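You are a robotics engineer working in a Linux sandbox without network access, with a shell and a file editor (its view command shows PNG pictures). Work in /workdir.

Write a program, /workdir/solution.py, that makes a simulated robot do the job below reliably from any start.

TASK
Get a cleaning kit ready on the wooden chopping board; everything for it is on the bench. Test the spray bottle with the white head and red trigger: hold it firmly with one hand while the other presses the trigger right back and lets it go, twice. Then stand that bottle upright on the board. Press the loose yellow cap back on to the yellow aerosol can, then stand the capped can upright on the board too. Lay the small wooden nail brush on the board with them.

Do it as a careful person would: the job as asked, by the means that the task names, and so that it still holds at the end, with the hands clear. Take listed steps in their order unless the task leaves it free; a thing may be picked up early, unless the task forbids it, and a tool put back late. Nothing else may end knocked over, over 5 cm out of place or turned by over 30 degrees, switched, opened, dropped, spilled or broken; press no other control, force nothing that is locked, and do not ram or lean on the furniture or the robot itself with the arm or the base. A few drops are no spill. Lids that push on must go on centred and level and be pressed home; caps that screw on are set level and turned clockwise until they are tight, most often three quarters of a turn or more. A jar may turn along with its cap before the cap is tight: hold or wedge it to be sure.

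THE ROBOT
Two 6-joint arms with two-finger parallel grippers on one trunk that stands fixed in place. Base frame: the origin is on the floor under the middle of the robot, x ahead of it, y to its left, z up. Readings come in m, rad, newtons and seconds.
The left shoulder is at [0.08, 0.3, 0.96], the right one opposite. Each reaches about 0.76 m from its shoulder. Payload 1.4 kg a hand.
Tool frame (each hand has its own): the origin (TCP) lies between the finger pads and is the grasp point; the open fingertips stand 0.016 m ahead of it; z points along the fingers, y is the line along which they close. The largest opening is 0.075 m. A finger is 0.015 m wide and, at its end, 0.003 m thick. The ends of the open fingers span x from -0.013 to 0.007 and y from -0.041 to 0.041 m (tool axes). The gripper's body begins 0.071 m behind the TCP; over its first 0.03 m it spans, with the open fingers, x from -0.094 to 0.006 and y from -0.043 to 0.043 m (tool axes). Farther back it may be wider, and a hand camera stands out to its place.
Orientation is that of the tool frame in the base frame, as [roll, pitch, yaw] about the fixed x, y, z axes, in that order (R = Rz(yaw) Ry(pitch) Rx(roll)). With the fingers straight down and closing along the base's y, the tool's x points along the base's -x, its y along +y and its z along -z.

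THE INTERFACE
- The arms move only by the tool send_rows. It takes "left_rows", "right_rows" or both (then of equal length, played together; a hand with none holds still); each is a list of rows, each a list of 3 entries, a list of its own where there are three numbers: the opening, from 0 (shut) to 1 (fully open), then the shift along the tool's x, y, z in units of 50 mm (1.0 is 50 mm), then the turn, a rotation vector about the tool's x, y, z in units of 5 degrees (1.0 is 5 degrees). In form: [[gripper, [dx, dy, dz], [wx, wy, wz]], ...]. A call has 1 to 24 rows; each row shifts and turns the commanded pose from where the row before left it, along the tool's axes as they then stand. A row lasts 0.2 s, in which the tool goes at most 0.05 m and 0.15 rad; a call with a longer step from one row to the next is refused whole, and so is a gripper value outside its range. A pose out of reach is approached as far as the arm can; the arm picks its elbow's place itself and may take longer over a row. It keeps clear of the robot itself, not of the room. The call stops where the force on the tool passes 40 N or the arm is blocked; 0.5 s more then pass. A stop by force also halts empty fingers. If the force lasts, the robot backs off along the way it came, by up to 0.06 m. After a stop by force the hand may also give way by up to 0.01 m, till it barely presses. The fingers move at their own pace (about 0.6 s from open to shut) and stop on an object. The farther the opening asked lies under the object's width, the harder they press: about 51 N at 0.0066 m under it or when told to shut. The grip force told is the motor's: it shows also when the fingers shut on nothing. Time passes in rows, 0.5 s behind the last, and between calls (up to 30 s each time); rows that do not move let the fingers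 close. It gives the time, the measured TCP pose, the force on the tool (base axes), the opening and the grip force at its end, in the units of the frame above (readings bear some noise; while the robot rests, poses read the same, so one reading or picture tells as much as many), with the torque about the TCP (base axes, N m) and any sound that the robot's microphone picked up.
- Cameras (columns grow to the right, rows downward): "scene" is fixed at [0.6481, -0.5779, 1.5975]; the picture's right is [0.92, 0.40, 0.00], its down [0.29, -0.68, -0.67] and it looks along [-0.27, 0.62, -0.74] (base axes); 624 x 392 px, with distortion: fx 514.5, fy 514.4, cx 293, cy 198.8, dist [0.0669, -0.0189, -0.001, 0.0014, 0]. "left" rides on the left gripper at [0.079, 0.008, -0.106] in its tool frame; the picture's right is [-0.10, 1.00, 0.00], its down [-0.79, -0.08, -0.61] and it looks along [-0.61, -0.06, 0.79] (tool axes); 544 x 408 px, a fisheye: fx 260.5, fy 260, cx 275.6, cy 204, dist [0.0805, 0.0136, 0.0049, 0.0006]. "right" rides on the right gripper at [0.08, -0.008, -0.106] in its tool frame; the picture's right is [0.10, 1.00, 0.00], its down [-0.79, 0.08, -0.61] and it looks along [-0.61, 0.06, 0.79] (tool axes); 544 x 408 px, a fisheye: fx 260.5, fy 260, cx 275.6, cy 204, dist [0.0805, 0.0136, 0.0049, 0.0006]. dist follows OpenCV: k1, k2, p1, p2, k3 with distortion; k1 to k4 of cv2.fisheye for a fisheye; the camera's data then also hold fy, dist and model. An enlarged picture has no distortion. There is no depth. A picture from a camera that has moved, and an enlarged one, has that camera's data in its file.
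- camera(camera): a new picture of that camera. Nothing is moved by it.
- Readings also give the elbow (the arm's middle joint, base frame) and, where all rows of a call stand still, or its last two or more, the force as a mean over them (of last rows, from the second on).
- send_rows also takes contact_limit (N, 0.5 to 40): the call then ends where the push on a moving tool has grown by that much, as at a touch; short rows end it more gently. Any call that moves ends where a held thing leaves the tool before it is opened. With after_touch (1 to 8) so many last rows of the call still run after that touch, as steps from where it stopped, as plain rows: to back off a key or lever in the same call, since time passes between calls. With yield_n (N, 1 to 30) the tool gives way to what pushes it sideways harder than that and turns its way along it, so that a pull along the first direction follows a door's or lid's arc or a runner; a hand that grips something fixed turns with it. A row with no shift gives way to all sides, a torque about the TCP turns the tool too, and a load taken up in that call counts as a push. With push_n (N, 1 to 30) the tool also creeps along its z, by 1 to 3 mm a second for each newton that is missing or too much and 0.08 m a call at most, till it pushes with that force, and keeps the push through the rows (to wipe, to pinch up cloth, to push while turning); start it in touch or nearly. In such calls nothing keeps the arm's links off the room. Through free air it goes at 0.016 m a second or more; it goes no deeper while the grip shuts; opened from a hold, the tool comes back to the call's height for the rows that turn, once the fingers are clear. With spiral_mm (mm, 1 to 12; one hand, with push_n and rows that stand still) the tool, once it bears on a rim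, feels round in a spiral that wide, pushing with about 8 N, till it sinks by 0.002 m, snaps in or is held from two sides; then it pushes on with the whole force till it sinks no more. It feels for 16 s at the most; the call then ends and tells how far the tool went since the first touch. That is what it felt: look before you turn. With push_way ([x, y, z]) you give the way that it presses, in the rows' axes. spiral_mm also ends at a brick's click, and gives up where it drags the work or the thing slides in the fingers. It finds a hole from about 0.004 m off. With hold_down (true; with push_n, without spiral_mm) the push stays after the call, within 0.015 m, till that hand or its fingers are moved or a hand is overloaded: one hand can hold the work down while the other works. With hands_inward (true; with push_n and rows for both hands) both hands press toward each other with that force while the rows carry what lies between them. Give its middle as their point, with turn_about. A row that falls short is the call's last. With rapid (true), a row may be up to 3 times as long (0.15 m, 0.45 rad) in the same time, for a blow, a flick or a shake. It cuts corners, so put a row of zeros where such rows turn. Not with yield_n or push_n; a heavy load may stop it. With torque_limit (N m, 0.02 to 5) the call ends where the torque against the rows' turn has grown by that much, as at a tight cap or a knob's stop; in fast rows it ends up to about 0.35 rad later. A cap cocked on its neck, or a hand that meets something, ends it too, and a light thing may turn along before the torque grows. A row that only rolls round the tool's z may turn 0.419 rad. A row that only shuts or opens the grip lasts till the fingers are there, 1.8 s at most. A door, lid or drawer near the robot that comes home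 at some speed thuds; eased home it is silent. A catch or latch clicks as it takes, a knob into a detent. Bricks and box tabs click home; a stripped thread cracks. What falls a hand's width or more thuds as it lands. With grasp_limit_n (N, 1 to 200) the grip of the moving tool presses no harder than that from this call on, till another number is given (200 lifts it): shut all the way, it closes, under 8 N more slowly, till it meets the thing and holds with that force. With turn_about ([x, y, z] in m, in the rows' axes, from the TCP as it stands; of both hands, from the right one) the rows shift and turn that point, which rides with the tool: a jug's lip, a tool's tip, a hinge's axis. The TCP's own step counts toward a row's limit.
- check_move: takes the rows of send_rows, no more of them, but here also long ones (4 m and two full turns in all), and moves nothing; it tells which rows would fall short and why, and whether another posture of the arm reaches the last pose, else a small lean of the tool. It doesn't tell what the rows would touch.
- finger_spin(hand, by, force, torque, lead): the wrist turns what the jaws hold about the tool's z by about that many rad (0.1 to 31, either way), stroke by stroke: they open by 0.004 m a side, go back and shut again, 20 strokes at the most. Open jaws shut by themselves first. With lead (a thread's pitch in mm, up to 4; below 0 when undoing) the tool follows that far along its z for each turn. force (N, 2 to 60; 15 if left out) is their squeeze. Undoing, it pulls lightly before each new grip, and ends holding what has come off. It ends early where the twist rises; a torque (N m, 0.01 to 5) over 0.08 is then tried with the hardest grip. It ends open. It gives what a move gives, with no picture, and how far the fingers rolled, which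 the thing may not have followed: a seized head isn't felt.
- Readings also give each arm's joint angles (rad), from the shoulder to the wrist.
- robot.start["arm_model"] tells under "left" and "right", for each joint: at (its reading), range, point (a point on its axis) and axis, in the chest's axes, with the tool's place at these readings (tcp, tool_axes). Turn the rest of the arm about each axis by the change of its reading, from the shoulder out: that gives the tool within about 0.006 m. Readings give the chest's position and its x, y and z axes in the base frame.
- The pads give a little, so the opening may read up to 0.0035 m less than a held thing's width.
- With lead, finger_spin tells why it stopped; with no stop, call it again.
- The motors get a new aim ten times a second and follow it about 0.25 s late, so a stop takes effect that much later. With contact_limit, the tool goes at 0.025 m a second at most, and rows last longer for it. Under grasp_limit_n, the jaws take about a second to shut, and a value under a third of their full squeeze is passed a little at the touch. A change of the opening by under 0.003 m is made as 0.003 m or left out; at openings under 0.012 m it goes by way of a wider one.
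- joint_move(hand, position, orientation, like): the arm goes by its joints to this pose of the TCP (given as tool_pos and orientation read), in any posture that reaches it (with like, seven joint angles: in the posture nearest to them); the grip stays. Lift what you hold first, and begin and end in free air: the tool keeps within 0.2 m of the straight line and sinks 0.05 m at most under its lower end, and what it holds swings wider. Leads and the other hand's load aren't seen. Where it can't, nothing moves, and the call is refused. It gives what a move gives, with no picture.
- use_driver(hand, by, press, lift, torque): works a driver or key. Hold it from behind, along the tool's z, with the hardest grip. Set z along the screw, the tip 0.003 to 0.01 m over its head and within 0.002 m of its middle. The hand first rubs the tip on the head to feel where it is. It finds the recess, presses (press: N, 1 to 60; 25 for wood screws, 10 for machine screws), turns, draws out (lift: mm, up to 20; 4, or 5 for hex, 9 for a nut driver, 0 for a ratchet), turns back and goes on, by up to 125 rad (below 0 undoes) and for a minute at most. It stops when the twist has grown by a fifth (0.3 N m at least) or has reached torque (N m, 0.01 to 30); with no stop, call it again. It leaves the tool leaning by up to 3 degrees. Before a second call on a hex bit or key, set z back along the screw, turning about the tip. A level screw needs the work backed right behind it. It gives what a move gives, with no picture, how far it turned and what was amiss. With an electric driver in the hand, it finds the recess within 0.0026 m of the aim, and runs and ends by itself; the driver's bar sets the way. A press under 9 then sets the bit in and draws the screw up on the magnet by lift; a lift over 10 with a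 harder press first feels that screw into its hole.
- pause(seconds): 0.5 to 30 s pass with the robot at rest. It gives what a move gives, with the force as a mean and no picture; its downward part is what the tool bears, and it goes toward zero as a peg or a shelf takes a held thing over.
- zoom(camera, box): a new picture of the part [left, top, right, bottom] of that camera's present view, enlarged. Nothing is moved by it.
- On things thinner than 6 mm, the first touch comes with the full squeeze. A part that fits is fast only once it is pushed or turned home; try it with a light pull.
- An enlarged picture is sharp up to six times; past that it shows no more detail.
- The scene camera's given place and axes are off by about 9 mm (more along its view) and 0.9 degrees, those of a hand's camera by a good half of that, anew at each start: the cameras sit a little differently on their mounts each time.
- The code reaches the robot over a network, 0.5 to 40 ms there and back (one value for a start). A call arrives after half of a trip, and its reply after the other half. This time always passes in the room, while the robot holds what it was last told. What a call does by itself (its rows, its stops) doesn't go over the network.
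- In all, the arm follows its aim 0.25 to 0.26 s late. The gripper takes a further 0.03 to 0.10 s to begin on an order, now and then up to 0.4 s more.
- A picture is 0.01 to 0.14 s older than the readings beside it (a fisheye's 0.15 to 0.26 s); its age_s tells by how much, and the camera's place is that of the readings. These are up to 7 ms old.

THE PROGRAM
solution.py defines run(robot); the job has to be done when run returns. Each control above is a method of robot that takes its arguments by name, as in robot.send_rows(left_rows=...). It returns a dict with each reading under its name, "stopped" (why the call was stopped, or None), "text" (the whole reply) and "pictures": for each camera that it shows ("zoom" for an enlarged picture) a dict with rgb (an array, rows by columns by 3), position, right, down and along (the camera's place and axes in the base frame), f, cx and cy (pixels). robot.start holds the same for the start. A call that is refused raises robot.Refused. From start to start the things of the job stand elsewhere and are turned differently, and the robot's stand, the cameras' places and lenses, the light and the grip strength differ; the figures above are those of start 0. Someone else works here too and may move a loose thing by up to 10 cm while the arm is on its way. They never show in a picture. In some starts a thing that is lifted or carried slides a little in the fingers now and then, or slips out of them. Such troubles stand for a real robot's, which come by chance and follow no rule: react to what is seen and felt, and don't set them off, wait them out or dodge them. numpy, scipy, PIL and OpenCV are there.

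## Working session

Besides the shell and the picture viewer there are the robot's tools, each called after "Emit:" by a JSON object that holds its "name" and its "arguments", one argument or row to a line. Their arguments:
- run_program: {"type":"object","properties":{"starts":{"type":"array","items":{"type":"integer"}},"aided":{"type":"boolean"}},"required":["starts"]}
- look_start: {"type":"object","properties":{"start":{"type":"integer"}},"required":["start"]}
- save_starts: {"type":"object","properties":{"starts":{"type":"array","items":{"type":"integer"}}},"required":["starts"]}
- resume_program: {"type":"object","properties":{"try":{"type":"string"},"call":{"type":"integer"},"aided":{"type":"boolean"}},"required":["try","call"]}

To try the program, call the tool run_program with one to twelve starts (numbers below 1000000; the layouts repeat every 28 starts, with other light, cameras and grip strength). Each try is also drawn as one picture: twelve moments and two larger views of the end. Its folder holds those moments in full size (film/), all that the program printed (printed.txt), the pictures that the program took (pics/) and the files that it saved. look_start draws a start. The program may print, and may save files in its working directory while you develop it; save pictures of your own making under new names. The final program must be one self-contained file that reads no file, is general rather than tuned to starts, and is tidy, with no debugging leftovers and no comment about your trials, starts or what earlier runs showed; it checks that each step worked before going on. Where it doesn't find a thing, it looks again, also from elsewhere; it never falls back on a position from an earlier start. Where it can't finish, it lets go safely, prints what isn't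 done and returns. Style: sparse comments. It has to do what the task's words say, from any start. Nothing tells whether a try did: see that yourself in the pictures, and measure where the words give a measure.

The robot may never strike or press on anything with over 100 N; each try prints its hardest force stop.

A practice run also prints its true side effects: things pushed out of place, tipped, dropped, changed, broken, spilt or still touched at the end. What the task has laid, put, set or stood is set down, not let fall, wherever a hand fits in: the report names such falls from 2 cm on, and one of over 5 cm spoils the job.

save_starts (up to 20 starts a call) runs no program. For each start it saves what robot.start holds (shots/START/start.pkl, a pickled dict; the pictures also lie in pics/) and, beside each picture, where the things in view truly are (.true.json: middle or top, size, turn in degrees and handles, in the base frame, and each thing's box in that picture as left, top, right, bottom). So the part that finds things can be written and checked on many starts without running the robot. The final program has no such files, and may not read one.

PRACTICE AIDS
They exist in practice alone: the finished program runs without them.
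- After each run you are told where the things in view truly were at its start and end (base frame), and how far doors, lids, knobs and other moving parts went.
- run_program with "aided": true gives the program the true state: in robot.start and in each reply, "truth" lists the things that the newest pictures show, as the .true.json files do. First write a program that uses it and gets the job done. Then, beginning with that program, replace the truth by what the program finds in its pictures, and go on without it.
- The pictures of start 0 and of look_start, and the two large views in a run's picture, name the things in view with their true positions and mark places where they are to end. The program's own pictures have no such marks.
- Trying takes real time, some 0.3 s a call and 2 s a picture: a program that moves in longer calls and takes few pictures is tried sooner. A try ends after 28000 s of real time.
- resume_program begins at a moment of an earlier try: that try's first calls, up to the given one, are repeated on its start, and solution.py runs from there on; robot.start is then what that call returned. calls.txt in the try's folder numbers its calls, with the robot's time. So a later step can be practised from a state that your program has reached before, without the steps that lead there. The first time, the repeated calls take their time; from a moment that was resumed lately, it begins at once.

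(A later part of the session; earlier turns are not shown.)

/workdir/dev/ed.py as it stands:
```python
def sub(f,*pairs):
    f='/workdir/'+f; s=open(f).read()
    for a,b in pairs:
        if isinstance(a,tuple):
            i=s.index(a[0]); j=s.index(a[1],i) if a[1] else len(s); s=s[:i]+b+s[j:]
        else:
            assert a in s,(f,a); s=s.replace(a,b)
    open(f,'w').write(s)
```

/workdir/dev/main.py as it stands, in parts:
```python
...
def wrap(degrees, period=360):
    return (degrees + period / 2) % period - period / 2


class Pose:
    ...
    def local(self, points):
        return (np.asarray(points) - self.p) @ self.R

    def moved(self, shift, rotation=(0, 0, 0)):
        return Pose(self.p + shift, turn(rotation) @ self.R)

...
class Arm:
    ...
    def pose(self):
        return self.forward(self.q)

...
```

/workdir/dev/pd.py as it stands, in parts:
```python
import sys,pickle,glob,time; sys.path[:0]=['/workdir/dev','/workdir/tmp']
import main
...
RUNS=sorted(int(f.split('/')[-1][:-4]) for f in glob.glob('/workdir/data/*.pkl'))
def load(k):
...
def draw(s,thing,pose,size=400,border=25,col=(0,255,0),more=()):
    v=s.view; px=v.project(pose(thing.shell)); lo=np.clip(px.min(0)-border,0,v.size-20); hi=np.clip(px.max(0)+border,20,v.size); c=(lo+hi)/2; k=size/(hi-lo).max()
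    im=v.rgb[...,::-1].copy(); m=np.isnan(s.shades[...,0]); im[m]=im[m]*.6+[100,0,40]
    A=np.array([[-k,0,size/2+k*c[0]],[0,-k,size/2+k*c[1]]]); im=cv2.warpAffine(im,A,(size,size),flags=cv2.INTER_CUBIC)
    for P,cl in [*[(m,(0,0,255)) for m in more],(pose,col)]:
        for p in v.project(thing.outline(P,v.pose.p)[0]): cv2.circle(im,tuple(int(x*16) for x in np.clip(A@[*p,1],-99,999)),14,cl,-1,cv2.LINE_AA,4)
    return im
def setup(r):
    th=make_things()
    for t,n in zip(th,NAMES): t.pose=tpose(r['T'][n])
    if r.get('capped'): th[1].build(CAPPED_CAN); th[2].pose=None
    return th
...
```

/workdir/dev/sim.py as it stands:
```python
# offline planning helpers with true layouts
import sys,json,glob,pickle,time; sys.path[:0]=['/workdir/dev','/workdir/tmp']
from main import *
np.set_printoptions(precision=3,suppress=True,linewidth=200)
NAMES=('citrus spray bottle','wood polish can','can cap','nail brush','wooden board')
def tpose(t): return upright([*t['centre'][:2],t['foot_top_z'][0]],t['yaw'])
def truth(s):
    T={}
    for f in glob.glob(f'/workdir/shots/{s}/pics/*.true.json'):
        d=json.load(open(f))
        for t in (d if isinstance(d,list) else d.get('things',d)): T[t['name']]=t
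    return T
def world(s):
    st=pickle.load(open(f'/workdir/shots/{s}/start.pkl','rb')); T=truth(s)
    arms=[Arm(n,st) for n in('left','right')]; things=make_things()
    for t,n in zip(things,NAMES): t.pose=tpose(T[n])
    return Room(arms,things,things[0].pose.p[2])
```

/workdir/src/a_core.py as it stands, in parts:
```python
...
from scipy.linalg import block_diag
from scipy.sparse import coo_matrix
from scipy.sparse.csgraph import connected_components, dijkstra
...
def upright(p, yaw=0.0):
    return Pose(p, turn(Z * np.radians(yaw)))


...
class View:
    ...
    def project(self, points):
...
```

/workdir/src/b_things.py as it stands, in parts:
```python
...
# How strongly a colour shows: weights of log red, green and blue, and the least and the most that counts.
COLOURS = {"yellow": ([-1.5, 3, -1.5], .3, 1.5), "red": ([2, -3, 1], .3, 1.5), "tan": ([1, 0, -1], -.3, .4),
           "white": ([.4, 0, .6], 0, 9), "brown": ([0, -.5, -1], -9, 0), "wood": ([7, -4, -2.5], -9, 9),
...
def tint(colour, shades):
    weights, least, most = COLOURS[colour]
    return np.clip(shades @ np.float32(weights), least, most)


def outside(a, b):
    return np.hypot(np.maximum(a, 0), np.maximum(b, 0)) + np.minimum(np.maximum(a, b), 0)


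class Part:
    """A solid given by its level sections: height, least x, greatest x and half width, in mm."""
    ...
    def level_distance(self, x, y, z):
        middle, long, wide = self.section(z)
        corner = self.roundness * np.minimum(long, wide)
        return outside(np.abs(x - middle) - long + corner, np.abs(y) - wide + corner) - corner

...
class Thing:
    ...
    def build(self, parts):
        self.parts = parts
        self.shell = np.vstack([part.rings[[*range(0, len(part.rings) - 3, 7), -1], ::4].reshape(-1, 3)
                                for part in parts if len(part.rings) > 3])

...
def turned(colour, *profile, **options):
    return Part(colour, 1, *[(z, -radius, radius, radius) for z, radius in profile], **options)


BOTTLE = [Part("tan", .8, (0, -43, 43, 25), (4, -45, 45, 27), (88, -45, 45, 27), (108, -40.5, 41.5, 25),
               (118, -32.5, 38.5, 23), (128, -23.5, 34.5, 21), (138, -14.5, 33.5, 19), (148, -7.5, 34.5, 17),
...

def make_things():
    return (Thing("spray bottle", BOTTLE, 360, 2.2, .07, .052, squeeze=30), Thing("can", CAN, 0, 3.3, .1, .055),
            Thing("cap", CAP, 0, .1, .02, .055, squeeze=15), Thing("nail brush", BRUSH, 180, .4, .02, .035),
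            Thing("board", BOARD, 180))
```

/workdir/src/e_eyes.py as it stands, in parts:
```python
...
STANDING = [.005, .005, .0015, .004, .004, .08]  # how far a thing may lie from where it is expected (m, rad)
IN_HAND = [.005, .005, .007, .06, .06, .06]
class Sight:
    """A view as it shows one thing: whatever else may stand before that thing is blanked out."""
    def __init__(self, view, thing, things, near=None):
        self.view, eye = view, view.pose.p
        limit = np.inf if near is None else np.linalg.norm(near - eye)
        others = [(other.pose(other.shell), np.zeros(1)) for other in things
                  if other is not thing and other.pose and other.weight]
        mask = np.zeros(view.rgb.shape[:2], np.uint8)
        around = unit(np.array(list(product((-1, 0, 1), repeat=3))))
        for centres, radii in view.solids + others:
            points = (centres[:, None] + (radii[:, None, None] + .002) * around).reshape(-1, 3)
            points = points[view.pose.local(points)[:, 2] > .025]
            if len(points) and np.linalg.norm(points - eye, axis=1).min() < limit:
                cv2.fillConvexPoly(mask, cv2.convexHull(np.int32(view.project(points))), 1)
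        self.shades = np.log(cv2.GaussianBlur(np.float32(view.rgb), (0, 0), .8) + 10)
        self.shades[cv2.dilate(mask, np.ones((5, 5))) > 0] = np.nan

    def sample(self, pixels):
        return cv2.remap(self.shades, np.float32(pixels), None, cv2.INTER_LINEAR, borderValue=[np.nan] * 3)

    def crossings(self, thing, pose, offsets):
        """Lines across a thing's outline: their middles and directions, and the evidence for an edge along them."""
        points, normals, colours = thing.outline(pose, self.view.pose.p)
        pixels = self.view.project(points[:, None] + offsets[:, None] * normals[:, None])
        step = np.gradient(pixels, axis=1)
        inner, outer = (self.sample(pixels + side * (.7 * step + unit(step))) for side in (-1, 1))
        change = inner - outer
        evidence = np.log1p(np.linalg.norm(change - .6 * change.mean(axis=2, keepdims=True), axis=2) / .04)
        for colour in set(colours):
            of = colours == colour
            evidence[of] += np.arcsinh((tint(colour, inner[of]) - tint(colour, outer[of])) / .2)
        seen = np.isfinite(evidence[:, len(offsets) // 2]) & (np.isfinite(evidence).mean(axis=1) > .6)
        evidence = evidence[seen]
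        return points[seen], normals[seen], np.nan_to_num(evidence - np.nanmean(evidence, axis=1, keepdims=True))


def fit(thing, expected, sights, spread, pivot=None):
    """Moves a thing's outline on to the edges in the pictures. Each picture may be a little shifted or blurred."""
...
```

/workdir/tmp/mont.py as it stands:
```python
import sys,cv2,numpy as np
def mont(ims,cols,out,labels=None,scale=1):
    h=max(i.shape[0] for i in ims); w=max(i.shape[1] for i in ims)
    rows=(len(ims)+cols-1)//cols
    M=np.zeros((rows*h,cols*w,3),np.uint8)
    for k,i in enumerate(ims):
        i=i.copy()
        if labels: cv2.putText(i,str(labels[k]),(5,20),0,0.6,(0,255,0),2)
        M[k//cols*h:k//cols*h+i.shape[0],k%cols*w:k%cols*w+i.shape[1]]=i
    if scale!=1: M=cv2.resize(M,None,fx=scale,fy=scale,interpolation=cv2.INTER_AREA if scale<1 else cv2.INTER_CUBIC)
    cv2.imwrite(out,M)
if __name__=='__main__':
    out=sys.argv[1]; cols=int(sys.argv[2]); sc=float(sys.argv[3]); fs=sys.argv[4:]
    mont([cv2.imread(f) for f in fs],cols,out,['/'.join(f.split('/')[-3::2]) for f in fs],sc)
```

View /workdir/tmp/m0.png

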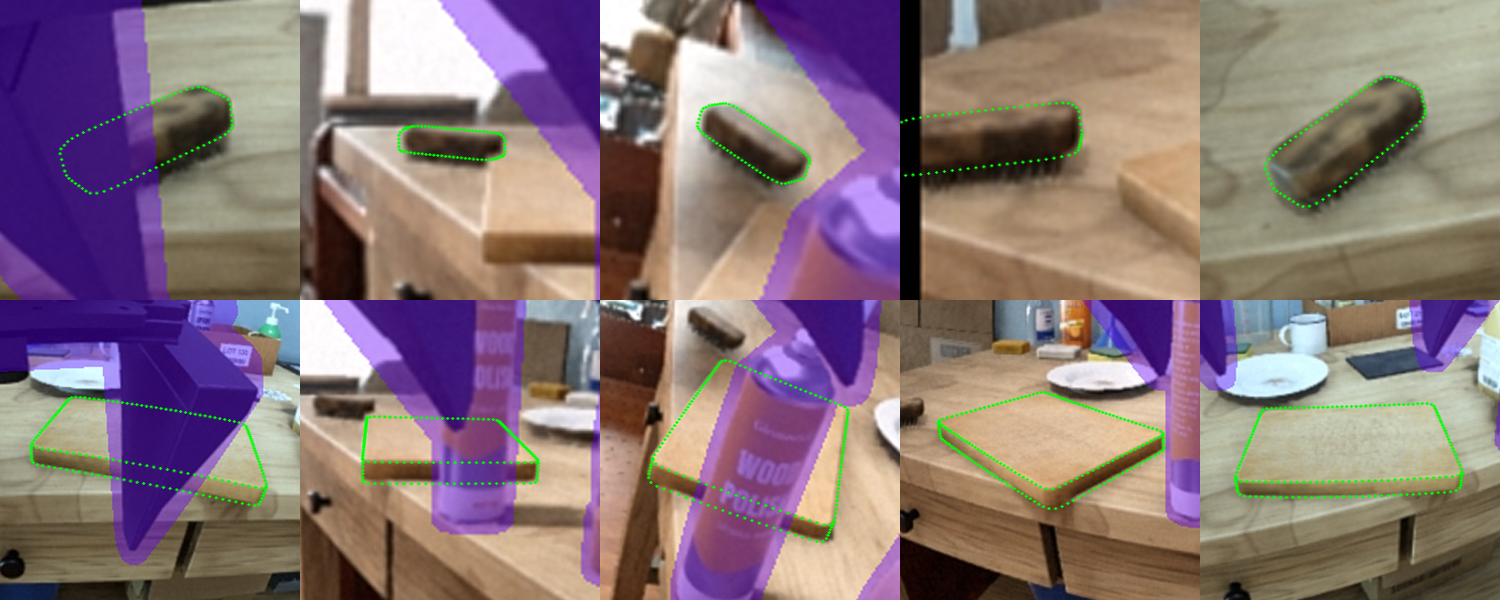

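```bash
cd /workdir && cat > dev/shape.py <<'E'
from pd import *
from collections import defaultdict
R=defaultdict(list); which=[int(a) for a in sys.argv[1:]]
for k in RUNS:
    rec,arms,L=load(k); th=setup(rec[0]); c=th[2]
    dz=fit(c,c.pose,[Sight(v,c,th,c.pose.p) for v in rec[0]['views']],[.02,.02,.005,.004,.004,.2])[0].p[2]-c.pose.p[2]
    for i,r in enumerate(rec):
        th=setup(r)
        for j in which:
            t=th[j]
            if not t.pose or (i and t.name not in r['tag']) or t.name in r.get('held',[]) or r['T'][NAMES[j]]['tilt']>0: continue
            V=[([z for z in r['zooms'] if z.arm is v.arm]+[v])[0] for v in r['views']]
            S=[Sight(v,t,th,t.pose(t.middle)) for v in V]
            p,e=fit(t,t.pose.moved([.001,0,dz]),S,[.002,.002,.0003,.002,.002,.02])
            for s in S:
                if np.linalg.norm(s.view.pose.p-p(t.middle))/s.view.f[0]>(.0012 if j<3 else .0016): continue
                o=np.linspace(-.005,.005,41); P,N,E=s.crossings(t,p,o)
                if len(P)<30: continue
                m=o[E.argmax(1)]*1e3; ok=(E.max(1)>.7)&(abs(m)<4.6); P=p.local(P); N=N@p.R
                part=np.array([np.linalg.norm(P[:,None]-q.edges,axis=2).min(1) for q in t.parts]).argmin(0)
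                for a,n,d,q in zip(P[ok],N[ok],m[ok],part[ok]):
                    ax=abs(n).argmax(); zz=t.parts[q].z
                    key=('+z' if n[2]>0 else '-z') if (ax==2 and min(abs(a[2]-zz[[0,-1]]))<.0045) else ('r' if not t.period else 'y' if abs(n[1])>.92*np.hypot(*n[:2]) else ('+' if n[0]>0 else '-')+('x' if abs(n[0])>.92*np.hypot(*n[:2]) else 'd'))
                    R[j,q,key,int(round(a[2]*1e3)) if 'z' in key else int(round(a[2]*100)*10)].append(d)
out=defaultdict(list)
for k in sorted(R):
    if len(R[k])>25: out[k[:3]].append(f'{k[3]}:{np.median(R[k]):.1f}')
for k,v in out.items(): print(*k,*v)
E
python - <<'E'
import sys; sys.path.insert(0,'/workdir/dev')
from ed import sub
sub('src/e_eyes.py',("(radii[:, None, None] + .002) * around","radii[:, None, None] * around"))
E
dev/py dev/shape.py 0 1 2 3 4
```

```text
0 0 +d 0:-2.0 10:-2.0 20:-1.5 30:-1.0 60:-3.1 70:-1.6 100:-0.7 110:0.0 120:0.7 130:0.7 140:-0.5 150:-1.0 160:-1.3 170:-0.7 180:0.3
0 0 +z 180:2.5
0 0 -d 10:1.5 20:2.3 30:2.3 40:2.3 50:2.0 60:1.7 70:1.7 80:1.3 90:0.5 100:0.7 110:0.5 120:1.4 130:1.3 140:1.1 150:1.5 160:0.7 170:0.3 180:1.7
0 0 -x 0:0.3
0 0 -z 0:-1.0
0 0 y 10:-2.0 20:-2.3 30:-1.5 40:-1.7 50:-0.7 60:-0.7 70:-0.5 80:-1.0 90:-1.3 100:-0.7 110:-0.5 120:0.3 130:0.5 140:0.9 150:1.3 160:1.3 170:0.3 180:0.7
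0 1 +d 180:0.4 190:0.0 200:-0.1
0 1 +z 202:0.5
0 1 -d 190:-4.0 200:-0.7
0 1 -x 200:0.3
0 1 -z 183:-1.5 202:-2.0
0 1 y 180:0.0 190:0.5 200:0.3
0 2 +d 220:1.0 230:2.3 240:1.5
0 2 +z 241:0.0
0 2 -d 240:-1.5
0 2 -z 215:-1.5
0 2 y 210:-1.7 220:-1.7 230:-1.5 240:-1.7
0 3 +d 220:0.3 230:0.5
0 3 +z 235:0.7
0 3 -d 220:-0.5 230:0.0
0 3 -z 218:-1.7 235:-1.3
0 3 y 220:-0.5 230:-0.1 240:-0.3
0 4 +d 170:0.4 180:-0.3 190:0.3 200:0.5 210:1.5
0 4 +x 170:0.5
0 4 +z 216:1.0
0 4 -d 180:1.3 190:1.3 200:0.6 210:0.5
0 4 -z 173:-0.3 216:-2.0
0 4 y 170:0.0 180:0.7 190:1.3 200:1.3 210:1.0 220:1.0
1 0 -z 0:-3.8 28:-3.5
1 0 r 0:-2.8 10:-1.0 20:-1.0 30:-1.0
1 1 r 30:-0.7 40:-0.5 50:-1.0 60:-1.5
1 2 +z 195:3.0
1 2 -z 195:-3.5
1 2 r 60:-1.7 70:-1.5 80:-1.7 90:-1.7 100:-2.0 110:-2.0 120:-2.0 130:-2.0 140:-2.0 150:-1.7 160:-2.0 170:-2.0 180:-1.5 190:-1.3 200:-1.3
1 3 +z 199:-0.5 218:1.0 244:-1.0
1 3 -z 199:-1.5 204:0.3
1 3 r 200:-0.3 210:0.0 220:-0.5 230:-2.0 240:-1.7
1 4 +z 233:0.5
1 4 -z 221:-2.0 233:-2.5
1 4 r 220:-0.5 230:-0.3
2 0 +z 40:-0.3
2 0 -z 0:-2.0 40:-1.0
2 0 r 0:-0.7 10:-0.7 20:-0.7 30:-0.7 40:-0.3
3 1 +d 20:-1.7
3 1 +x 10:-0.7 20:-1.3 30:0.5
3 1 +z 31:0.0 33:-0.3 34:0.3
3 1 -d 20:-1.7
3 1 -x 10:-1.3 20:-1.4 30:-1.0
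3 1 -z 14:-1.5
3 1 y 10:0.5 20:-0.5 30:-0.3
4 0 +d 0:-1.0 10:0.3 20:0.5
4 0 +x 0:-2.3 20:-0.3
4 0 +z 22:-1.0
4 0 -d 0:-1.3 10:-0.7 20:-1.3
4 0 -x 0:-1.0 10:-1.5 20:-0.7
4 0 -z 0:-1.7 22:0.5
4 0 y 0:-0.7 10:0.1 20:0.3
```

```bash
cd /workdir && python - <<'E'
import sys; sys.path.insert(0,'/workdir/dev')
from ed import sub
sub('src/e_eyes.py',("(0, 0), .8) + 10)","(0, 0), .8) + 40)"),("axis=2) / .04)","axis=2) / .025)"),("outer[of])) / .2)","outer[of])) / .15)"))
sub('src/b_things.py',('"yellow": ([-1.5, 3, -1.5], .3, 1.5), "red": ([2, -3, 1], .3, 1.5), "tan": ([1, 0, -1], -.3, .4)','"yellow": ([-1.5, 3, -1.5], .15, .7), "red": ([2, -3, 1], .2, 1), "tan": ([1, 0, -1], -.3, .3)'))
E
cat > tmp/a.py <<'E'
from pd import *
ims=[]
for k,i,j in ((36,1,1),(36,20,1),(36,6,0),(36,7,0),(36,10,0),(37,28,1)):
    rec,arms,L=load(k); r=rec[i]; th=setup(r); t=th[j]
    V=[([z for z in r['zooms'] if z.arm is v.arm]+[v])[0] for v in r['views']]
    S=[Sight(v,t,th,t.pose(t.middle)) for v in V]
    p,e=fit(t,t.pose.moved([0,0,-.002]),S,STANDING if i!=10 else IN_HAND); print((p.p-t.pose.p)*1e3)
    ims+=[draw(s,t,p,660,5) for s in S]
mont([ims[i] for i in (1,3,4,7,8,10)],3,'tmp/m0.png')
E
dev/py tmp/a.py
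```

```text
[ 2.5  2.3 -1.6]
[ 3.8  2.  -0.7]
[ 2.5  1.5 -1.8]
[ 4.2  0.7 -1.5]
[ 3.4 -2.4  1.8]
[ 4.  -0.4 -1.9]
```

View /workdir/tmp/m0.png

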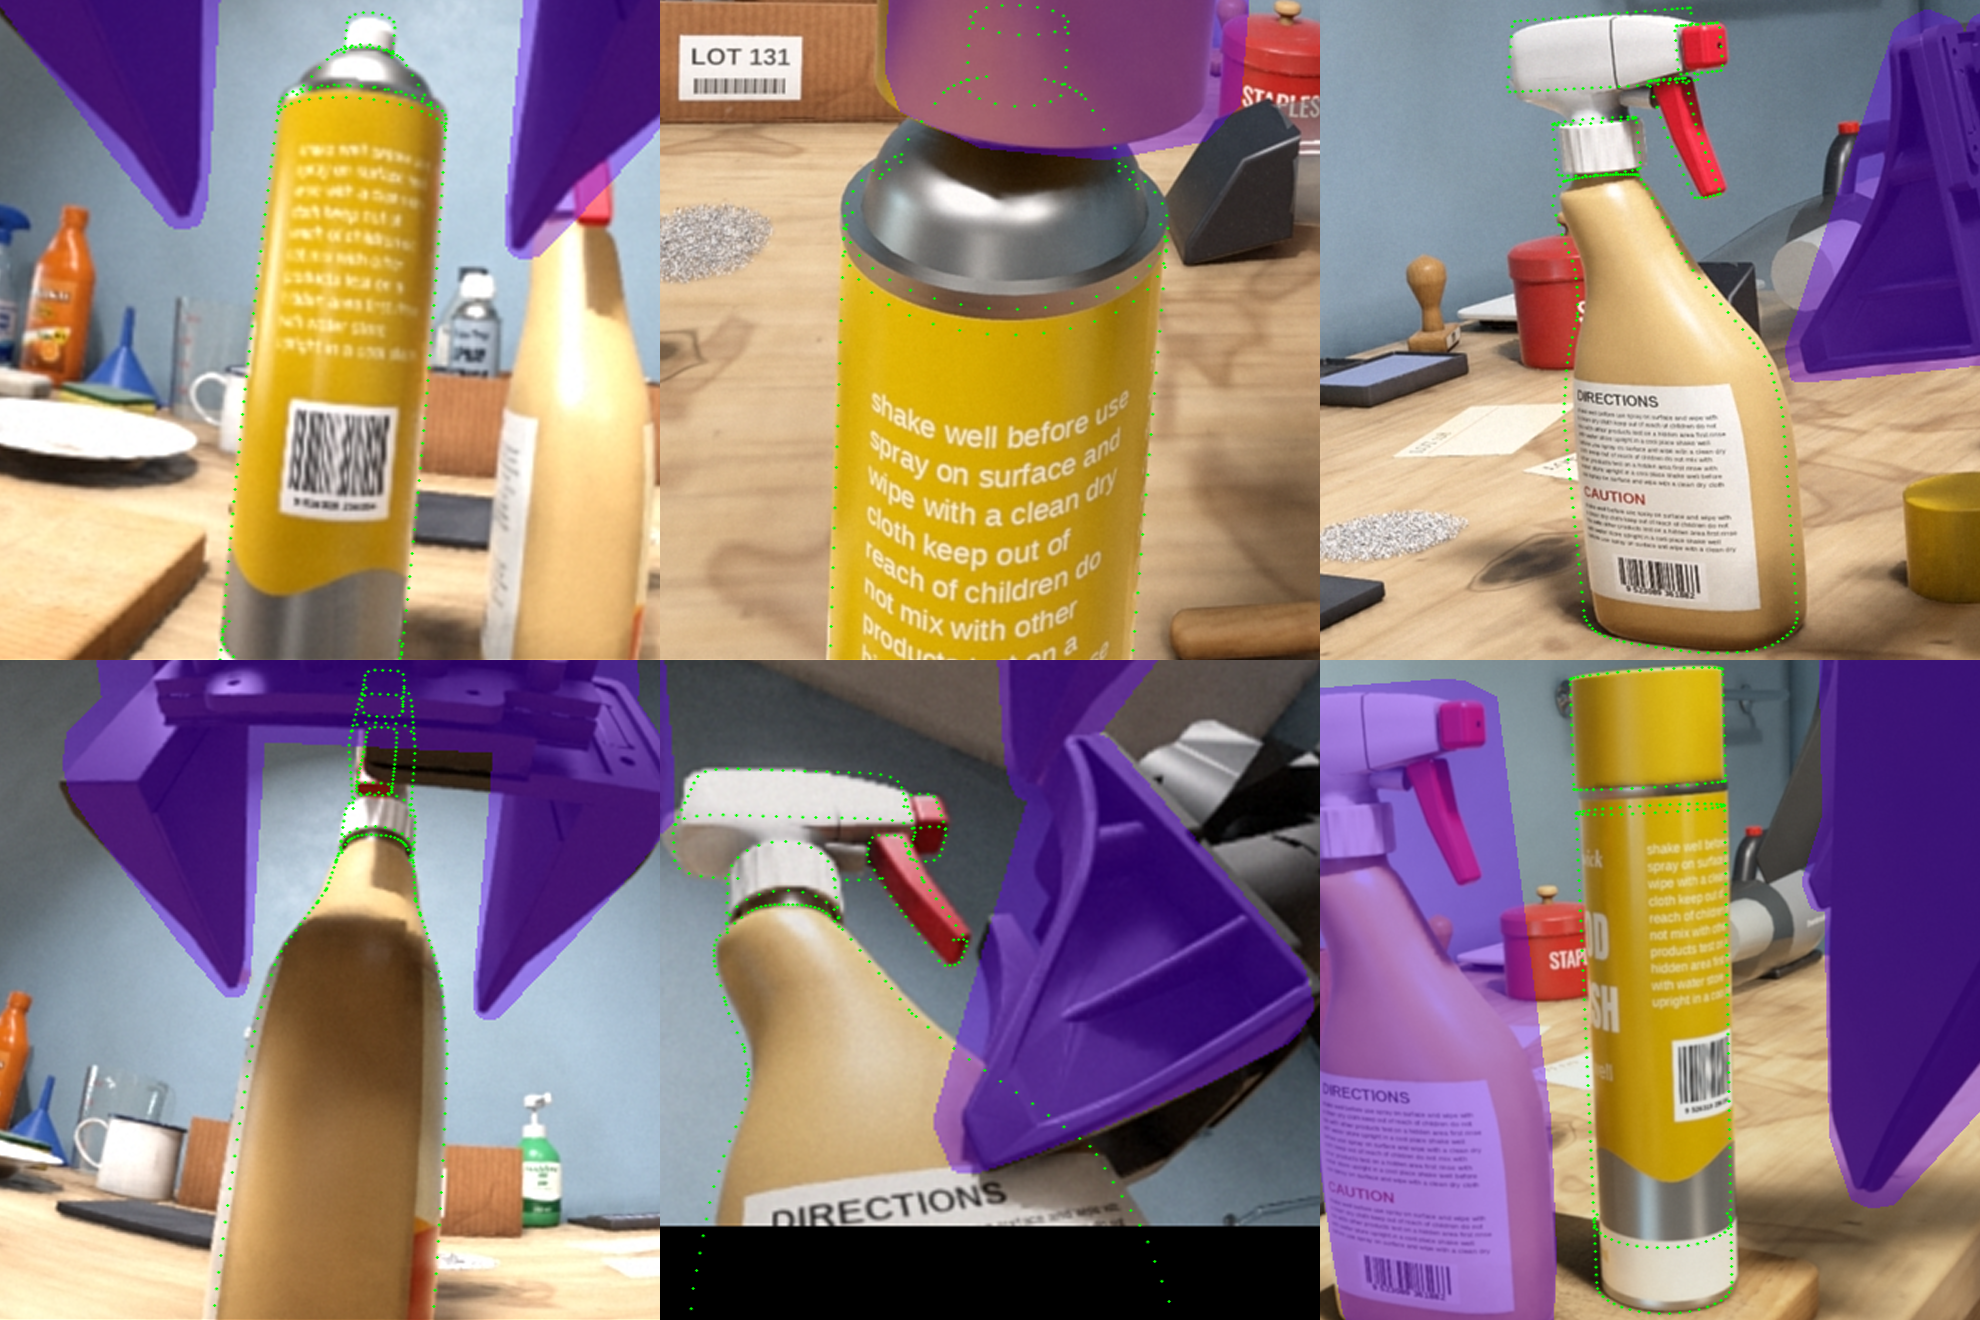

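```bash
cd /workdir && python - <<'E'
import sys; sys.path.insert(0,'/workdir/dev')
from ed import sub
sub('src/b_things.py',(('BOTTLE = [','def make_things'),'''BOTTLE = [Part("any", .8, (1, -43, 43, 25), (5, -45, 45, 27), (88, -45, 45, 27), (104, -42.5, 42, 25.5), ends=(1, 0)),
          Part("tan", .8, (104, -42.5, 42, 25.5), (110, -39, 41, 24.5), (118, -33, 39, 23), (128, -24, 35.5, 21.5),
               (138, -15, 33.5, 19.5), (148, -8, 33.5, 18), (158, -2.5, 37, 17), (173, 5.5, 42, 16), (181, 9.5, 37, 14),
               ends=(0, 0)),
          Part("white", 1, (184, 8, 39.5, 16), (203, 8, 39.5, 16)),
          Part("white", .4, (216, -15, 57, 11.5), (222, -19.5, 58.5, 13), (236, -18, 55, 12), (241, -4, 52, 10)),
          Part("red", .3, (219.5, -31.5, -20.5, 8), (235.5, -31.5, -20.5, 8)),
          Part("red", .3, (173, -28, -21.5, 6), (197, -20, -11.5, 7), (216, -16.5, -4.5, 7), ends=(1, 0))]
CAN = [turned("white", (3, 27.5), (31.5, 27.5)), turned("any", (31.5, 27.5), (62, 27.5), ends=(0, 0)),
       turned("yellow", (62, 27), (199, 27), ends=(0, 1)),
       turned("any", (199, 28), (202.5, 28), (203, 24.5), (212, 21.5), (218, 14), ends=(0, 1)),
       turned("white", (223, 8.3), (234, 8.3))]
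CAP = [turned("yellow", (1, 27.7), (39.7, 27.7))]
CAPPED_CAN = CAN[:3] + [turned("yellow", (205, 27.2), (243.5, 27.2))]
BRUSH = [Part(None, .3, (0, -43, 43, 14), (14, -43, 43, 14)),
         Part("brown", .35, (14, -46, 46, 17), (16, -47, 47, 17.5), (30, -47, 47, 17.5), (34, -44, 44, 14))]
BOARD = [Part("wood", .1, (1, -130, 130, 90), (21, -130, 130, 90))]


'''))
E
dev/py dev/shape.py 0 1 2 3 4
cat > dev/track.py <<'E'
from pd import *
from collections import defaultdict
R=defaultdict(list); rng=np.random.default_rng(0); zoom=int(sys.argv[1])
for k in RUNS:
    rec,arms,L=load(k); th=setup(rec[0])
    b=np.mean([fit(c,c.pose,[Sight(v,c,th,c.pose.p) for v in rec[0]['views']],[.02,.02,.005,.004,.004,.2])[0].p-c.pose.p for c in th[:3]],0)
    for i,r in list(enumerate(rec))[1:]:
        th=setup(r)
        for j,t in enumerate(th):
            if t.name not in r['tag'] or r['T'][NAMES[j]]['tilt']>8: continue
            V=[([z for z in r['zooms'] if z.arm is v.arm and zoom]+[v])[0] for v in r['views']]
            S=[Sight(v,t,th,t.pose(t.middle)) for v in V]; held=t.name in r['held']; c=np.array(r['T'][NAMES[j]]['centre'])
            p0=t.pose.moved(b+rng.normal(0,1,3)*[.003,.003,.004 if held else .0005],Z*rng.normal(0,.03))
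            p,e=fit(t,p0,S,IN_HAND if held else STANDING,p0(t.pose.local(c)) if held else None)
            R[i,t.name,held].append([*(p(t.pose.local(c))-c-b)*1e3,wrap(p.yaw-t.pose.yaw)*(t.period>0),p.tilt,e.mean()*10,len(e)])
for k,v in sorted(R.items()): v=np.array(v); print(*k,len(v),v[:,:5].mean(0),v[:,:4].std(0),'max',abs(v[:,:5]).max(0),'q',np.percentile(v[:,5],[0,50]),int(v[:,6].min()))
E
dev/py dev/track.py 1
```

```text
0 0 +d 0:-2.0 10:-2.6 20:-2.0 30:-2.0 40:-1.7 50:-2.0 60:-2.0 70:-2.0 80:-2.0 90:-2.1 100:-1.5
0 0 -d 10:2.5 20:2.8 30:2.8 40:2.8 50:2.8 60:2.5 70:2.3 80:1.7 90:1.0 100:0.5
0 0 -x 0:1.7
0 0 -z 1:1.0
0 0 y 10:-2.0 20:-1.7 30:-0.7 40:0.0 50:1.1 60:0.7 70:0.3 80:-0.5 90:-0.7 100:-0.3
0 1 +d 110:-1.0 120:-0.6 130:-1.0 140:-1.3 150:-1.0 160:-0.7 170:-0.7 180:-2.0
0 1 -d 110:0.3 120:0.3 130:0.3 140:0.7 150:0.7 160:0.5 170:0.3 180:-0.7
0 1 y 110:-0.3 120:0.0 130:-0.3 140:0.3 150:0.5 160:0.7 170:0.0 180:0.3
0 2 +d 180:1.0 190:-0.7 200:-1.0
0 2 +z 203:-1.3
0 2 -d 190:-3.0 200:-1.3
0 2 -x 200:-0.7
0 2 -z 184:0.3 203:0.0
0 2 y 180:-0.3 190:0.5 200:-0.3
0 3 +d 220:-1.7 230:-0.3 240:-1.5
0 3 +z 237:0.0 240:-0.7 241:-0.7
0 3 -d 220:-3.8
0 3 -z 216:0.5
0 3 y 220:0.3 230:-0.7 240:-1.0
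0 4 +d 220:-0.3 230:-0.3
0 4 +z 235:-0.7 236:-0.5
0 4 -d 230:0.7
0 4 -z 219:0.0 220:0.3 235:0.3 236:0.3
0 4 y 220:-0.3 230:0.0 240:-0.7
0 5 +d 170:0.4 180:-0.5 190:-0.3 200:-0.5 210:-0.3
0 5 +x 170:0.7
0 5 -d 180:0.7 190:0.7 200:0.3 210:0.3
0 5 -z 173:0.5
0 5 y 170:0.0 180:0.7 190:0.7 200:0.5 210:0.3
1 0 -z 3:-2.1 31:0.3 32:0.3
1 0 r 0:-1.0 10:-0.3 20:0.0 30:0.5
1 1 r 30:0.0 40:0.0 50:-0.5 60:-0.7
1 2 +z 199:-0.7
1 2 -z 199:-0.5
1 2 r 60:0.0 70:0.0 80:-0.3 90:-0.5 100:-0.3 110:-0.5 120:-0.7 130:-0.5 140:-0.5 150:-0.3 160:-0.3 170:-0.3 180:0.0 190:0.0 200:0.0
1 3 +z 202:-3.8 203:-3.5 214:-0.3 216:-0.7 217:-1.0 218:0.0 243:-1.0 244:-1.0
1 3 -z 202:2.5 203:2.5 205:1.7
1 3 r 200:0.0 210:-0.3 220:-0.4 230:-0.3 240:-0.7
1 4 +z 234:-0.7
1 4 -z 223:0.5 234:-0.7
1 4 r 220:0.0 230:-0.7
2 0 +z 40:-0.3
2 0 -z 1:0.0 40:-0.5
2 0 r 0:0.0 10:-0.3 20:-0.5 30:-0.5 40:0.0
3 1 +d 10:-1.3 20:-1.3
3 1 +x 10:-0.5 20:-1.3 30:0.0
3 1 +z 31:-0.5 33:-0.9 34:-0.5
3 1 -d 20:-1.0
3 1 -x 10:-0.7 20:0.0 30:-0.5
3 1 -z 14:-0.5
3 1 y 10:-0.3 20:0.0 30:0.0
4 0 +d 0:-0.5 10:0.0 20:0.0
4 0 +x 0:-0.7 20:-0.5
4 0 +z 21:-1.3
4 0 -d 0:-1.3 10:-0.7 20:-1.3
4 0 -x 0:0.0 10:-1.5 20:-0.5
4 0 -z 1:-0.3 21:0.5
4 0 y 0:-0.3 10:0.0 20:0.0
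1 can False 12 [ 1.8  1.1 -0.1  0.   0.3] [1.2 0.7 0.3 0. ] max [3.3 2.3 0.7 0.  0.6] q [9.  9.8] 312
2 can False 12 [ 1.6  0.6 -0.   0.   0.3] [0.9 0.7 0.5 0. ] max [3.  1.8 0.8 0.  0.5] q [ 8.8 10.3] 199
3 can True 12 [1.2 0.5 1.4 0.  1.9] [0.9 0.6 0.9 0. ] max [2.9 1.5 2.7 0.  2.5] q [10.  11.7] 132
4 can True 12 [0.8 1.3 0.7 0.  1.2] [1.2 0.6 2.7 0. ] max [2.8 2.  5.9 0.  2.3] q [10.5 11.9] 40
5 can False 12 [ 1.9  1.  -0.2  0.   0.2] [1.1 0.4 0.4 0. ] max [3.7 1.9 1.  0.  0.4] q [ 9.9 10.9] 189
6 spray bottle False 12 [ 1.9  0.8 -0.3 -0.4  0.5] [0.8 0.5 0.3 0.6] max [3.6 1.5 0.8 1.3 0.7] q [10.6 11.3] 573
7 spray bottle False 12 [ 2.2  0.3 -0.4 -0.4  0.4] [1.1 0.7 0.6 0.6] max [4.1 1.2 1.7 1.4 0.5] q [ 9.6 10.4] 454
8 spray bottle True 9 [ 1.8  0.9 -0.7 -0.2  1.4] [0.6 0.8 0.6 0.5] max [3.2 1.9 2.  0.9 1.8] q [ 9.8 10.9] 450
9 spray bottle True 9 [ 3.1 -0.4  0.5  0.6  1.5] [0.8 0.7 1.  0.6] max [4.5 1.9 2.2 1.6 2.1] q [ 7.8 10.5] 284
10 spray bottle True 9 [ 2.4 -0.2  1.1  0.3  1.2] [0.9 0.5 1.1 0.4] max [4.3 0.8 2.8 0.9 1.7] q [10.4 10.7] 411
11 spray bottle True 9 [ 1.7 -1.1  0.6  0.9  0.7] [1.  0.4 1.3 0.6] max [3.1 1.6 2.3 2.1 1.1] q [6.1 6.5] 361
12 spray bottle True 9 [ 1.6 -0.9  0.9  1.3  1. ] [0.9 0.5 1.7 0.7] max [3.  1.9 3.4 2.8 1.5] q [6.  6.8] 364
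13 board False 9 [ 0.7 -0.9  0.1  0.1  0.3] [1.8 0.6 0.5 0.3] max [3.8 2.  0.7 0.7 0.4] q [11.1 12.8] 155
14 spray bottle True 9 [2.7 0.2 1.8 0.1 3.1] [0.9 0.7 0.9 0.6] max [4.6 1.4 4.  1.  4.2] q [ 9.6 10.6] 381
15 spray bottle False 9 [2.8 0.  0.  0.2 0.4] [1.2 0.6 0.4 0.7] max [4.8 1.  0.7 1.4 0.7] q [ 9.5 10.3] 498
16 cap False 9 [-0.9  0.3  0.5  0.   0. ] [0.6 0.3 0.2 0. ] max [2.  0.9 0.9 0.  0.1] q [14.3 15. ] 108
17 cap False 9 [-0.8  0.7  0.2  0.   0. ] [0.6 0.5 0.3 0. ] max [1.6 1.5 0.7 0.  0.1] q [10.6 11.9] 79
18 cap True 9 [ 0.1  0.8 -0.7  0.   2.8] [0.8 0.7 1.4 0. ] max [1.4 2.1 3.3 0.  5.3] q [11.4 14.1] 61
19 can False 9 [0.4 1.2 0.8 0.  0. ] [1.2 0.6 0.4 0. ] max [2.5 2.3 1.4 0.  0.1] q [8.1 8.7] 136
19 cap True 9 [ 2.9  1.3 -1.3  0.   3.7] [1.7 0.4 1.7 0. ] max [5.6 1.9 4.5 0.  8.3] q [12.  15.5] 51
20 can False 9 [0.7 1.3 0.3 0.  0.1] [1.1 0.6 0.3 0. ] max [2.5 2.4 0.6 0.  0.2] q [8.5 9.9] 106
20 cap True 9 [ 3.1  1.5 -1.7  0.   5.1] [1.7 0.5 1.6 0. ] max [5.3 2.6 3.7 0.  9.1] q [12.  13.3] 40
21 can False 9 [0.8 1.3 0.3 0.  0.1] [1.6 0.6 0.4 0. ] max [3.  2.1 1.1 0.  0.2] q [10.8 11.8] 67
21 cap False 9 [2.  1.3 0.1 0.  0. ] [1.3 0.3 0.3 0. ] max [4.  1.8 0.6 0.  0. ] q [15.4 17.4] 52
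22 can False 9 [1.2 1.2 0.1 0.  0.1] [1.6 0.7 0.5 0. ] max [4.5 2.1 0.9 0.  0.1] q [ 9.8 11.2] 46
22 cap False 9 [1.9 1.3 0.  0.  0. ] [1.2 0.5 0.4 0. ] max [4.1 2.3 0.9 0.  0. ] q [18.3 19.1] 52
23 can False 9 [3.2 0.6 0.1 0.  0.2] [0.8 0.8 0.3 0. ] max [4.5 2.1 0.9 0.  0.4] q [13.4 14.8] 167
24 can False 9 [ 1.5  1.1 -0.   0.   0.2] [0.9 0.7 0.5 0. ] max [2.9 1.8 1.  0.  0.5] q [10.1 12.3] 82
25 can True 9 [1.5 1.5 1.4 0.  2. ] [1.3 0.5 1.7 0. ] max [3.7 2.3 3.1 0.  2.9] q [11.9 13.4] 41
26 board False 9 [ 1.1 -2.   0.1  0.1  0.2] [0.9 1.1 0.2 0.4] max [2.1 3.6 0.4 0.9 0.4] q [10.6 13.6] 144
27 can True 8 [ 2.2 -0.5 -1.3  0.   2.3] [1.6 1.  2.3 0. ] max [5.5 2.7 5.3 0.  3.5] q [ 8.6 11. ] 123
28 can False 9 [ 1.9  0.5 -0.3  0.   0.4] [2.6 1.2 0.8 0. ] max [5.3 3.6 1.6 0.  0.6] q [ 7.7 13. ] 225
29 nail brush False 8 [ 0.2 -2.4 -0.1 -0.6  0. ] [2.6 0.8 0.7 1.1] max [5.9 3.5 1.4 3.4 0.1] q [12.1 15. ] 19
30 nail brush False 7 [-0.  -2.1  0.1 -0.2  0.1] [1.2 0.7 0.7 0.3] max [1.9 3.2 1.  0.6 0.2] q [ 8.4 13.6] 78
31 nail brush False 1 [-1.4 -2.3  1.1 -1.5  0. ] [0. 0. 0. 0.] max [1.4 2.3 1.1 1.5 0. ] q [13.4 13.4] 126
31 nail brush True 6 [ 0.1 -1.5  1.4 -0.3  2.2] [1.3 0.6 1.6 0.5] max [2.  2.6 3.3 1.  2.9] q [13.1 16.7] 55
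32 board False 6 [-0.5 -0.2  0.1  0.   0.3] [1.  1.6 0.6 0.3] max [2.4 2.3 0.9 0.5 0.4] q [11.8 14.1] 203
33 nail brush True 5 [ 0.8 -1.5  1.9 -0.   1.4] [1.3 0.8 0.4 0.5] max [2.  2.8 2.5 0.9 1.7] q [12.5 15.4] 49
34 nail brush False 5 [ 0.2 -1.5  0.3 -0.3  0.1] [1.1 0.8 0.4 0.2] max [2.3 2.2 0.8 0.6 0.1] q [10.3 12.8] 88
35 board False 5 [ 0.3 -0.4 -0.  -0.1  0.3] [0.4 0.7 0.2 0.3] max [0.8 1.6 0.4 0.5 0.4] q [11.6 13.5] 295
```

```bash
cd /workdir && python - <<'E'
import sys; sys.path.insert(0,'/workdir/dev')
from ed import sub
sub('src/b_things.py',(('BOTTLE = [','BRUSH = ['),'''BOTTLE = [Part("any", .8, (0, -43, 43, 24), (5, -45, 45, 26.5), (88, -45, 45, 26.5), (104, -41, 42.5, 25), ends=(1, 0)),
          Part("tan", .8, (104, -41, 42.5, 25), (118, -31.5, 40, 23), (128, -22.5, 36.5, 21.5), (138, -14, 34.5, 20),
               (148, -7, 34.5, 18.5), (158, -1, 38, 17.5), (173, 7, 43, 16), (180, 12, 37.5, 14), ends=(0, 0)),
          Part("white", 1, (184, 10, 41, 16), (202, 10, 41, 16)),
          Part("white", .4, (216, -14, 57, 11.5), (222, -18, 59, 13), (236, -16, 56, 11.5), (240.5, -2, 52, 9.5)),
          Part("red", .3, (219.5, -30, -19, 8), (235, -30, -19, 8)),
          Part("red", .3, (173, -27, -19.5, 6), (197, -19, -10, 7.5), (216, -15, -3, 7.5), ends=(1, 0))]
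CAN = [turned("any", (0, 27), (4, 27.5), ends=(1, 0)), turned("white", (4, 27.5), (31.5, 27.5)),
       turned("any", (31.5, 27.5), (62, 27.5), ends=(0, 0)), turned("yellow", (62, 26.7), (199, 26.7), ends=(0, 1)),
       turned("any", (199, 28), (202.5, 28), (203, 24.5), (212, 21), (218, 13.5), ends=(0, 0)),
       turned("white", (223, 8), (233.5, 8))]
CAP = [turned("yellow", (1, 27.5), (39.5, 27.3))]
CAPPED_CAN = CAN[:4] + [turned("yellow", (204, 27.2), (243, 27))]
'''),("BOARD = [Part(\"wood\", .1, (1, -130, 130, 90), (21, -130, 130, 90))]","BOARD = [Part(\"wood\", .12, (1, -129.5, 129.5, 89.5), (21, -129.5, 129.5, 89.5))]"),
("""range(0, len(part.rings) - 3, 7), -1], ::4].reshape(-1, 3)
                                for part in parts if len(part.rings) > 3])""","""range(0, len(part.rings) - 1, 8), -1], ::4].reshape(-1, 3)
                                for part in parts])"""))
E
cat >> src/e_eyes.py <<'E'


def median(layers):
    return np.ma.median(np.ma.masked_invalid(layers), axis=0).filled(0)


def likely_poses(thing, sights, ground, cell=.005):
    """The best places on a grid of ground points: where a thing's colours show inside its sections, not outside."""
    yaws = np.arange(0, thing.period or 1, 10)
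    window = np.stack(np.meshgrid(*[np.arange(-34, 35) * cell] * 2, 0, indexing="ij"), axis=-1)[:, :, 0]
    score = np.zeros((len(yaws), *ground.shape[:2]))
    for part in thing.parts:
        if part.colour in ("any", None):
            continue
        low, high = part.z[[0, -1]]
        for z in [high] if not thing.weight else np.linspace(low, high, int((high - low) / .035) + 3)[1:-1]:
            layers = [tint(part.colour, sight.sample(sight.view.project(ground + z * Z))) for sight in sights]
            layer = median([layer - median(layer.reshape(-1, 1)) for layer in layers])
            for i, yaw in enumerate(yaws):
                x, y, _ = np.moveaxis(upright([0, 0, 0], yaw).local(window), -1, 0)
                depth = -part.level_distance(x, y, z) / .01
                inner, outer = (np.maximum(side * depth, 0) * np.exp(-depth ** 2) for side in (1, -1))
                score[i] += cv2.filter2D(layer, -1, inner / inner.sum() - outer / outer.sum())
    peaks = np.argwhere(score == maximum_filter(score, (7, 5, 5), mode=("wrap", "nearest", "nearest")))
    return [upright(ground[j, k], yaws[i]) for i, j, k in peaks[np.argsort(-score[tuple(peaks.T)])[:30]]]
E
sed -i 's/^from scipy.sparse import coo_matrix/from scipy.ndimage import maximum_filter\n&/' src/a_core.py
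cat > dev/search.py <<'E'
from pd import *
def grid(lo,hi,z): return np.stack(np.meshgrid(np.arange(lo[0],hi[0],.005),np.arange(lo[1],hi[1],.005),z,indexing='ij'),-1)[:,:,0]
def good(p,t,d=.02,a=20): return np.linalg.norm(p.p-t.pose.p)<d and (not t.period or abs(wrap(p.yaw-t.pose.yaw,t.period))<a)
if __name__=='__main__':
  for k in RUNS:
    rec,arms,L=load(k); r=rec[0]; th=setup(r); c=L.cloud; z=c[(c[:,0]<1.1),2]; z0=z[np.exp(-((z[:,None]-z)/.004)**2).sum(1).argmax()]; o=[round((z0-th[0].pose.p[2])*1e3,1)]; t0=time.time(); known=[]
    for j in (1,0,2,3,4):
        t=th[j]; S=[Sight(v,t,known) for v in r['views']]; C=likely_poses(t,S,grid((.25,-.65),(.95,.65),z0)); known.append(t)
        F=[fit(t,p,S,[.02,.02,.003,.004,.004,.3]) for p in C[:5]]
        o+=['|',[i for i,p in enumerate(C) if good(p,t)][:1],*[f"{e.sum()/(len(e)+50):.2f}{'*'*int(good(p,t,.008,5))}" for p,e in F]]
    print(k,*o,round(time.time()-t0))
E
dev/py dev/search.py
```

```text
28 -3.7 | [0] 0.62* 0.05 0.04 0.05 0.10 | [0] 0.58* 0.22 0.10 0.12 0.21 | [0] 0.88* 0.88* 0.05 0.04 0.04 | [1] 0.39 0.73* 0.39 0.29 0.25 | [] 0.10 0.08 0.11 0.11 0.08 8
29 -2.5 | [0] 0.60* 0.05 0.04 0.12 0.06 | [0] 0.61* 0.17 0.15 0.05 0.06 | [0] 0.94* 0.89* 0.12 0.12 0.12 | [] 0.38 0.78* 0.26 0.34 0.31 | [22] 0.08 0.12 0.09 0.06 0.08 9
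30 -0.0 | [0] 0.56* 0.05 0.02 0.08 0.03 | [0] 0.54* 0.15 0.03 0.05 0.03 | [0] 0.87* 0.87* 0.10 0.03 0.04 | [] 0.29 0.17 0.27 0.30 0.19 | [] 0.10 0.08 0.09 0.09 0.10 9
31 -3.1 | [0] 0.51* 0.05 0.04 0.03 0.09 | [0] 0.48* 0.09 0.07 0.06 0.20 | [0] 0.98* 0.95* 0.12 0.11 0.13 | [] 0.35 0.58* 0.16 0.36 0.18 | [] 0.02 0.02 0.02 0.04 0.06 8
33 -1.7 | [0] 0.65* 0.04 0.03 0.06 0.08 | [0] 0.61* 0.08 0.08 0.22 0.11 | [0] 1.00* 1.02* 0.14 0.15 0.11 | [] 0.38 0.51* 0.39 0.28 0.36 | [] 0.12 0.12 0.06 0.05 0.03 8
34 -2.8 | [0] 0.63* 0.05 0.01 0.05 0.07 | [] 0.57* 0.18 0.06 0.10 0.09 | [0] 0.97* 0.97* 0.06 0.06 0.06 | [] 0.67* 0.42 0.39 0.40 0.09 | [] 0.09 0.09 0.06 0.05 0.07 8
35 -0.9 | [0] 0.59* 0.05 0.03 0.06 0.05 | [0] 0.55* 0.11 0.10 0.05 0.06 | [0] 0.97* 0.92* 0.06 0.13 0.03 | [] 0.45 0.38 0.48 0.20 0.43 | [] 0.05 0.09 0.02 0.03 0.03 8Traceback (most recent call last):
  File "/workdir/dev/search.py", line 9, in <module>
    F=[fit(t,p,S,[.02,.02,.003,.004,.004,.3]) for p in C[:5]]
       ~~~^^^^^^^^^^^^^^^^^^^^^^^^^^^^^^^^^^^
  File "/workdir/dev/main.py", line 832, in fit
    points, normals, along = sight.crossings(thing, pose, offsets)
                             ~~~~~~~~~~~~~~~^^^^^^^^^^^^^^^^^^^^^^
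  File "/workdir/dev/main.py", line 813, in crossings
    inner, outer = (self.sample(pixels + side * (.7 * step + unit(step))) for side in (-1, 1))
    ^^^^^^^^^^^^
  File "/workdir/dev/main.py", line 813, in <genexpr>
    inner, outer = (self.sample(pixels + side * (.7 * step + unit(step))) for side in (-1, 1))
                    ~~~~~~~~~~~^^^^^^^^^^^^^^^^^^^^^^^^^^^^^^^^^^^^^^^^^^
  File "/workdir/dev/main.py", line 806, in sample
    return cv2.remap(self.shades, np.float32(pixels), None, cv2.INTER_LINEAR, borderValue=[np.nan] * 3)
           ~~~~~~~~~^^^^^^^^^^^^^^^^^^^^^^^^^^^^^^^^^^^^^^^^^^^^^^^^^^^^^^^^^^^^^^^^^^^^^^^^^^^^^^^^^^^
cv2.error: OpenCV(4.12.0) /io/opencv/modules/imgproc/src/imgwarp.cpp:1703: error: (-215:Assertion failed) !_map1.empty() in function 'remap'
```

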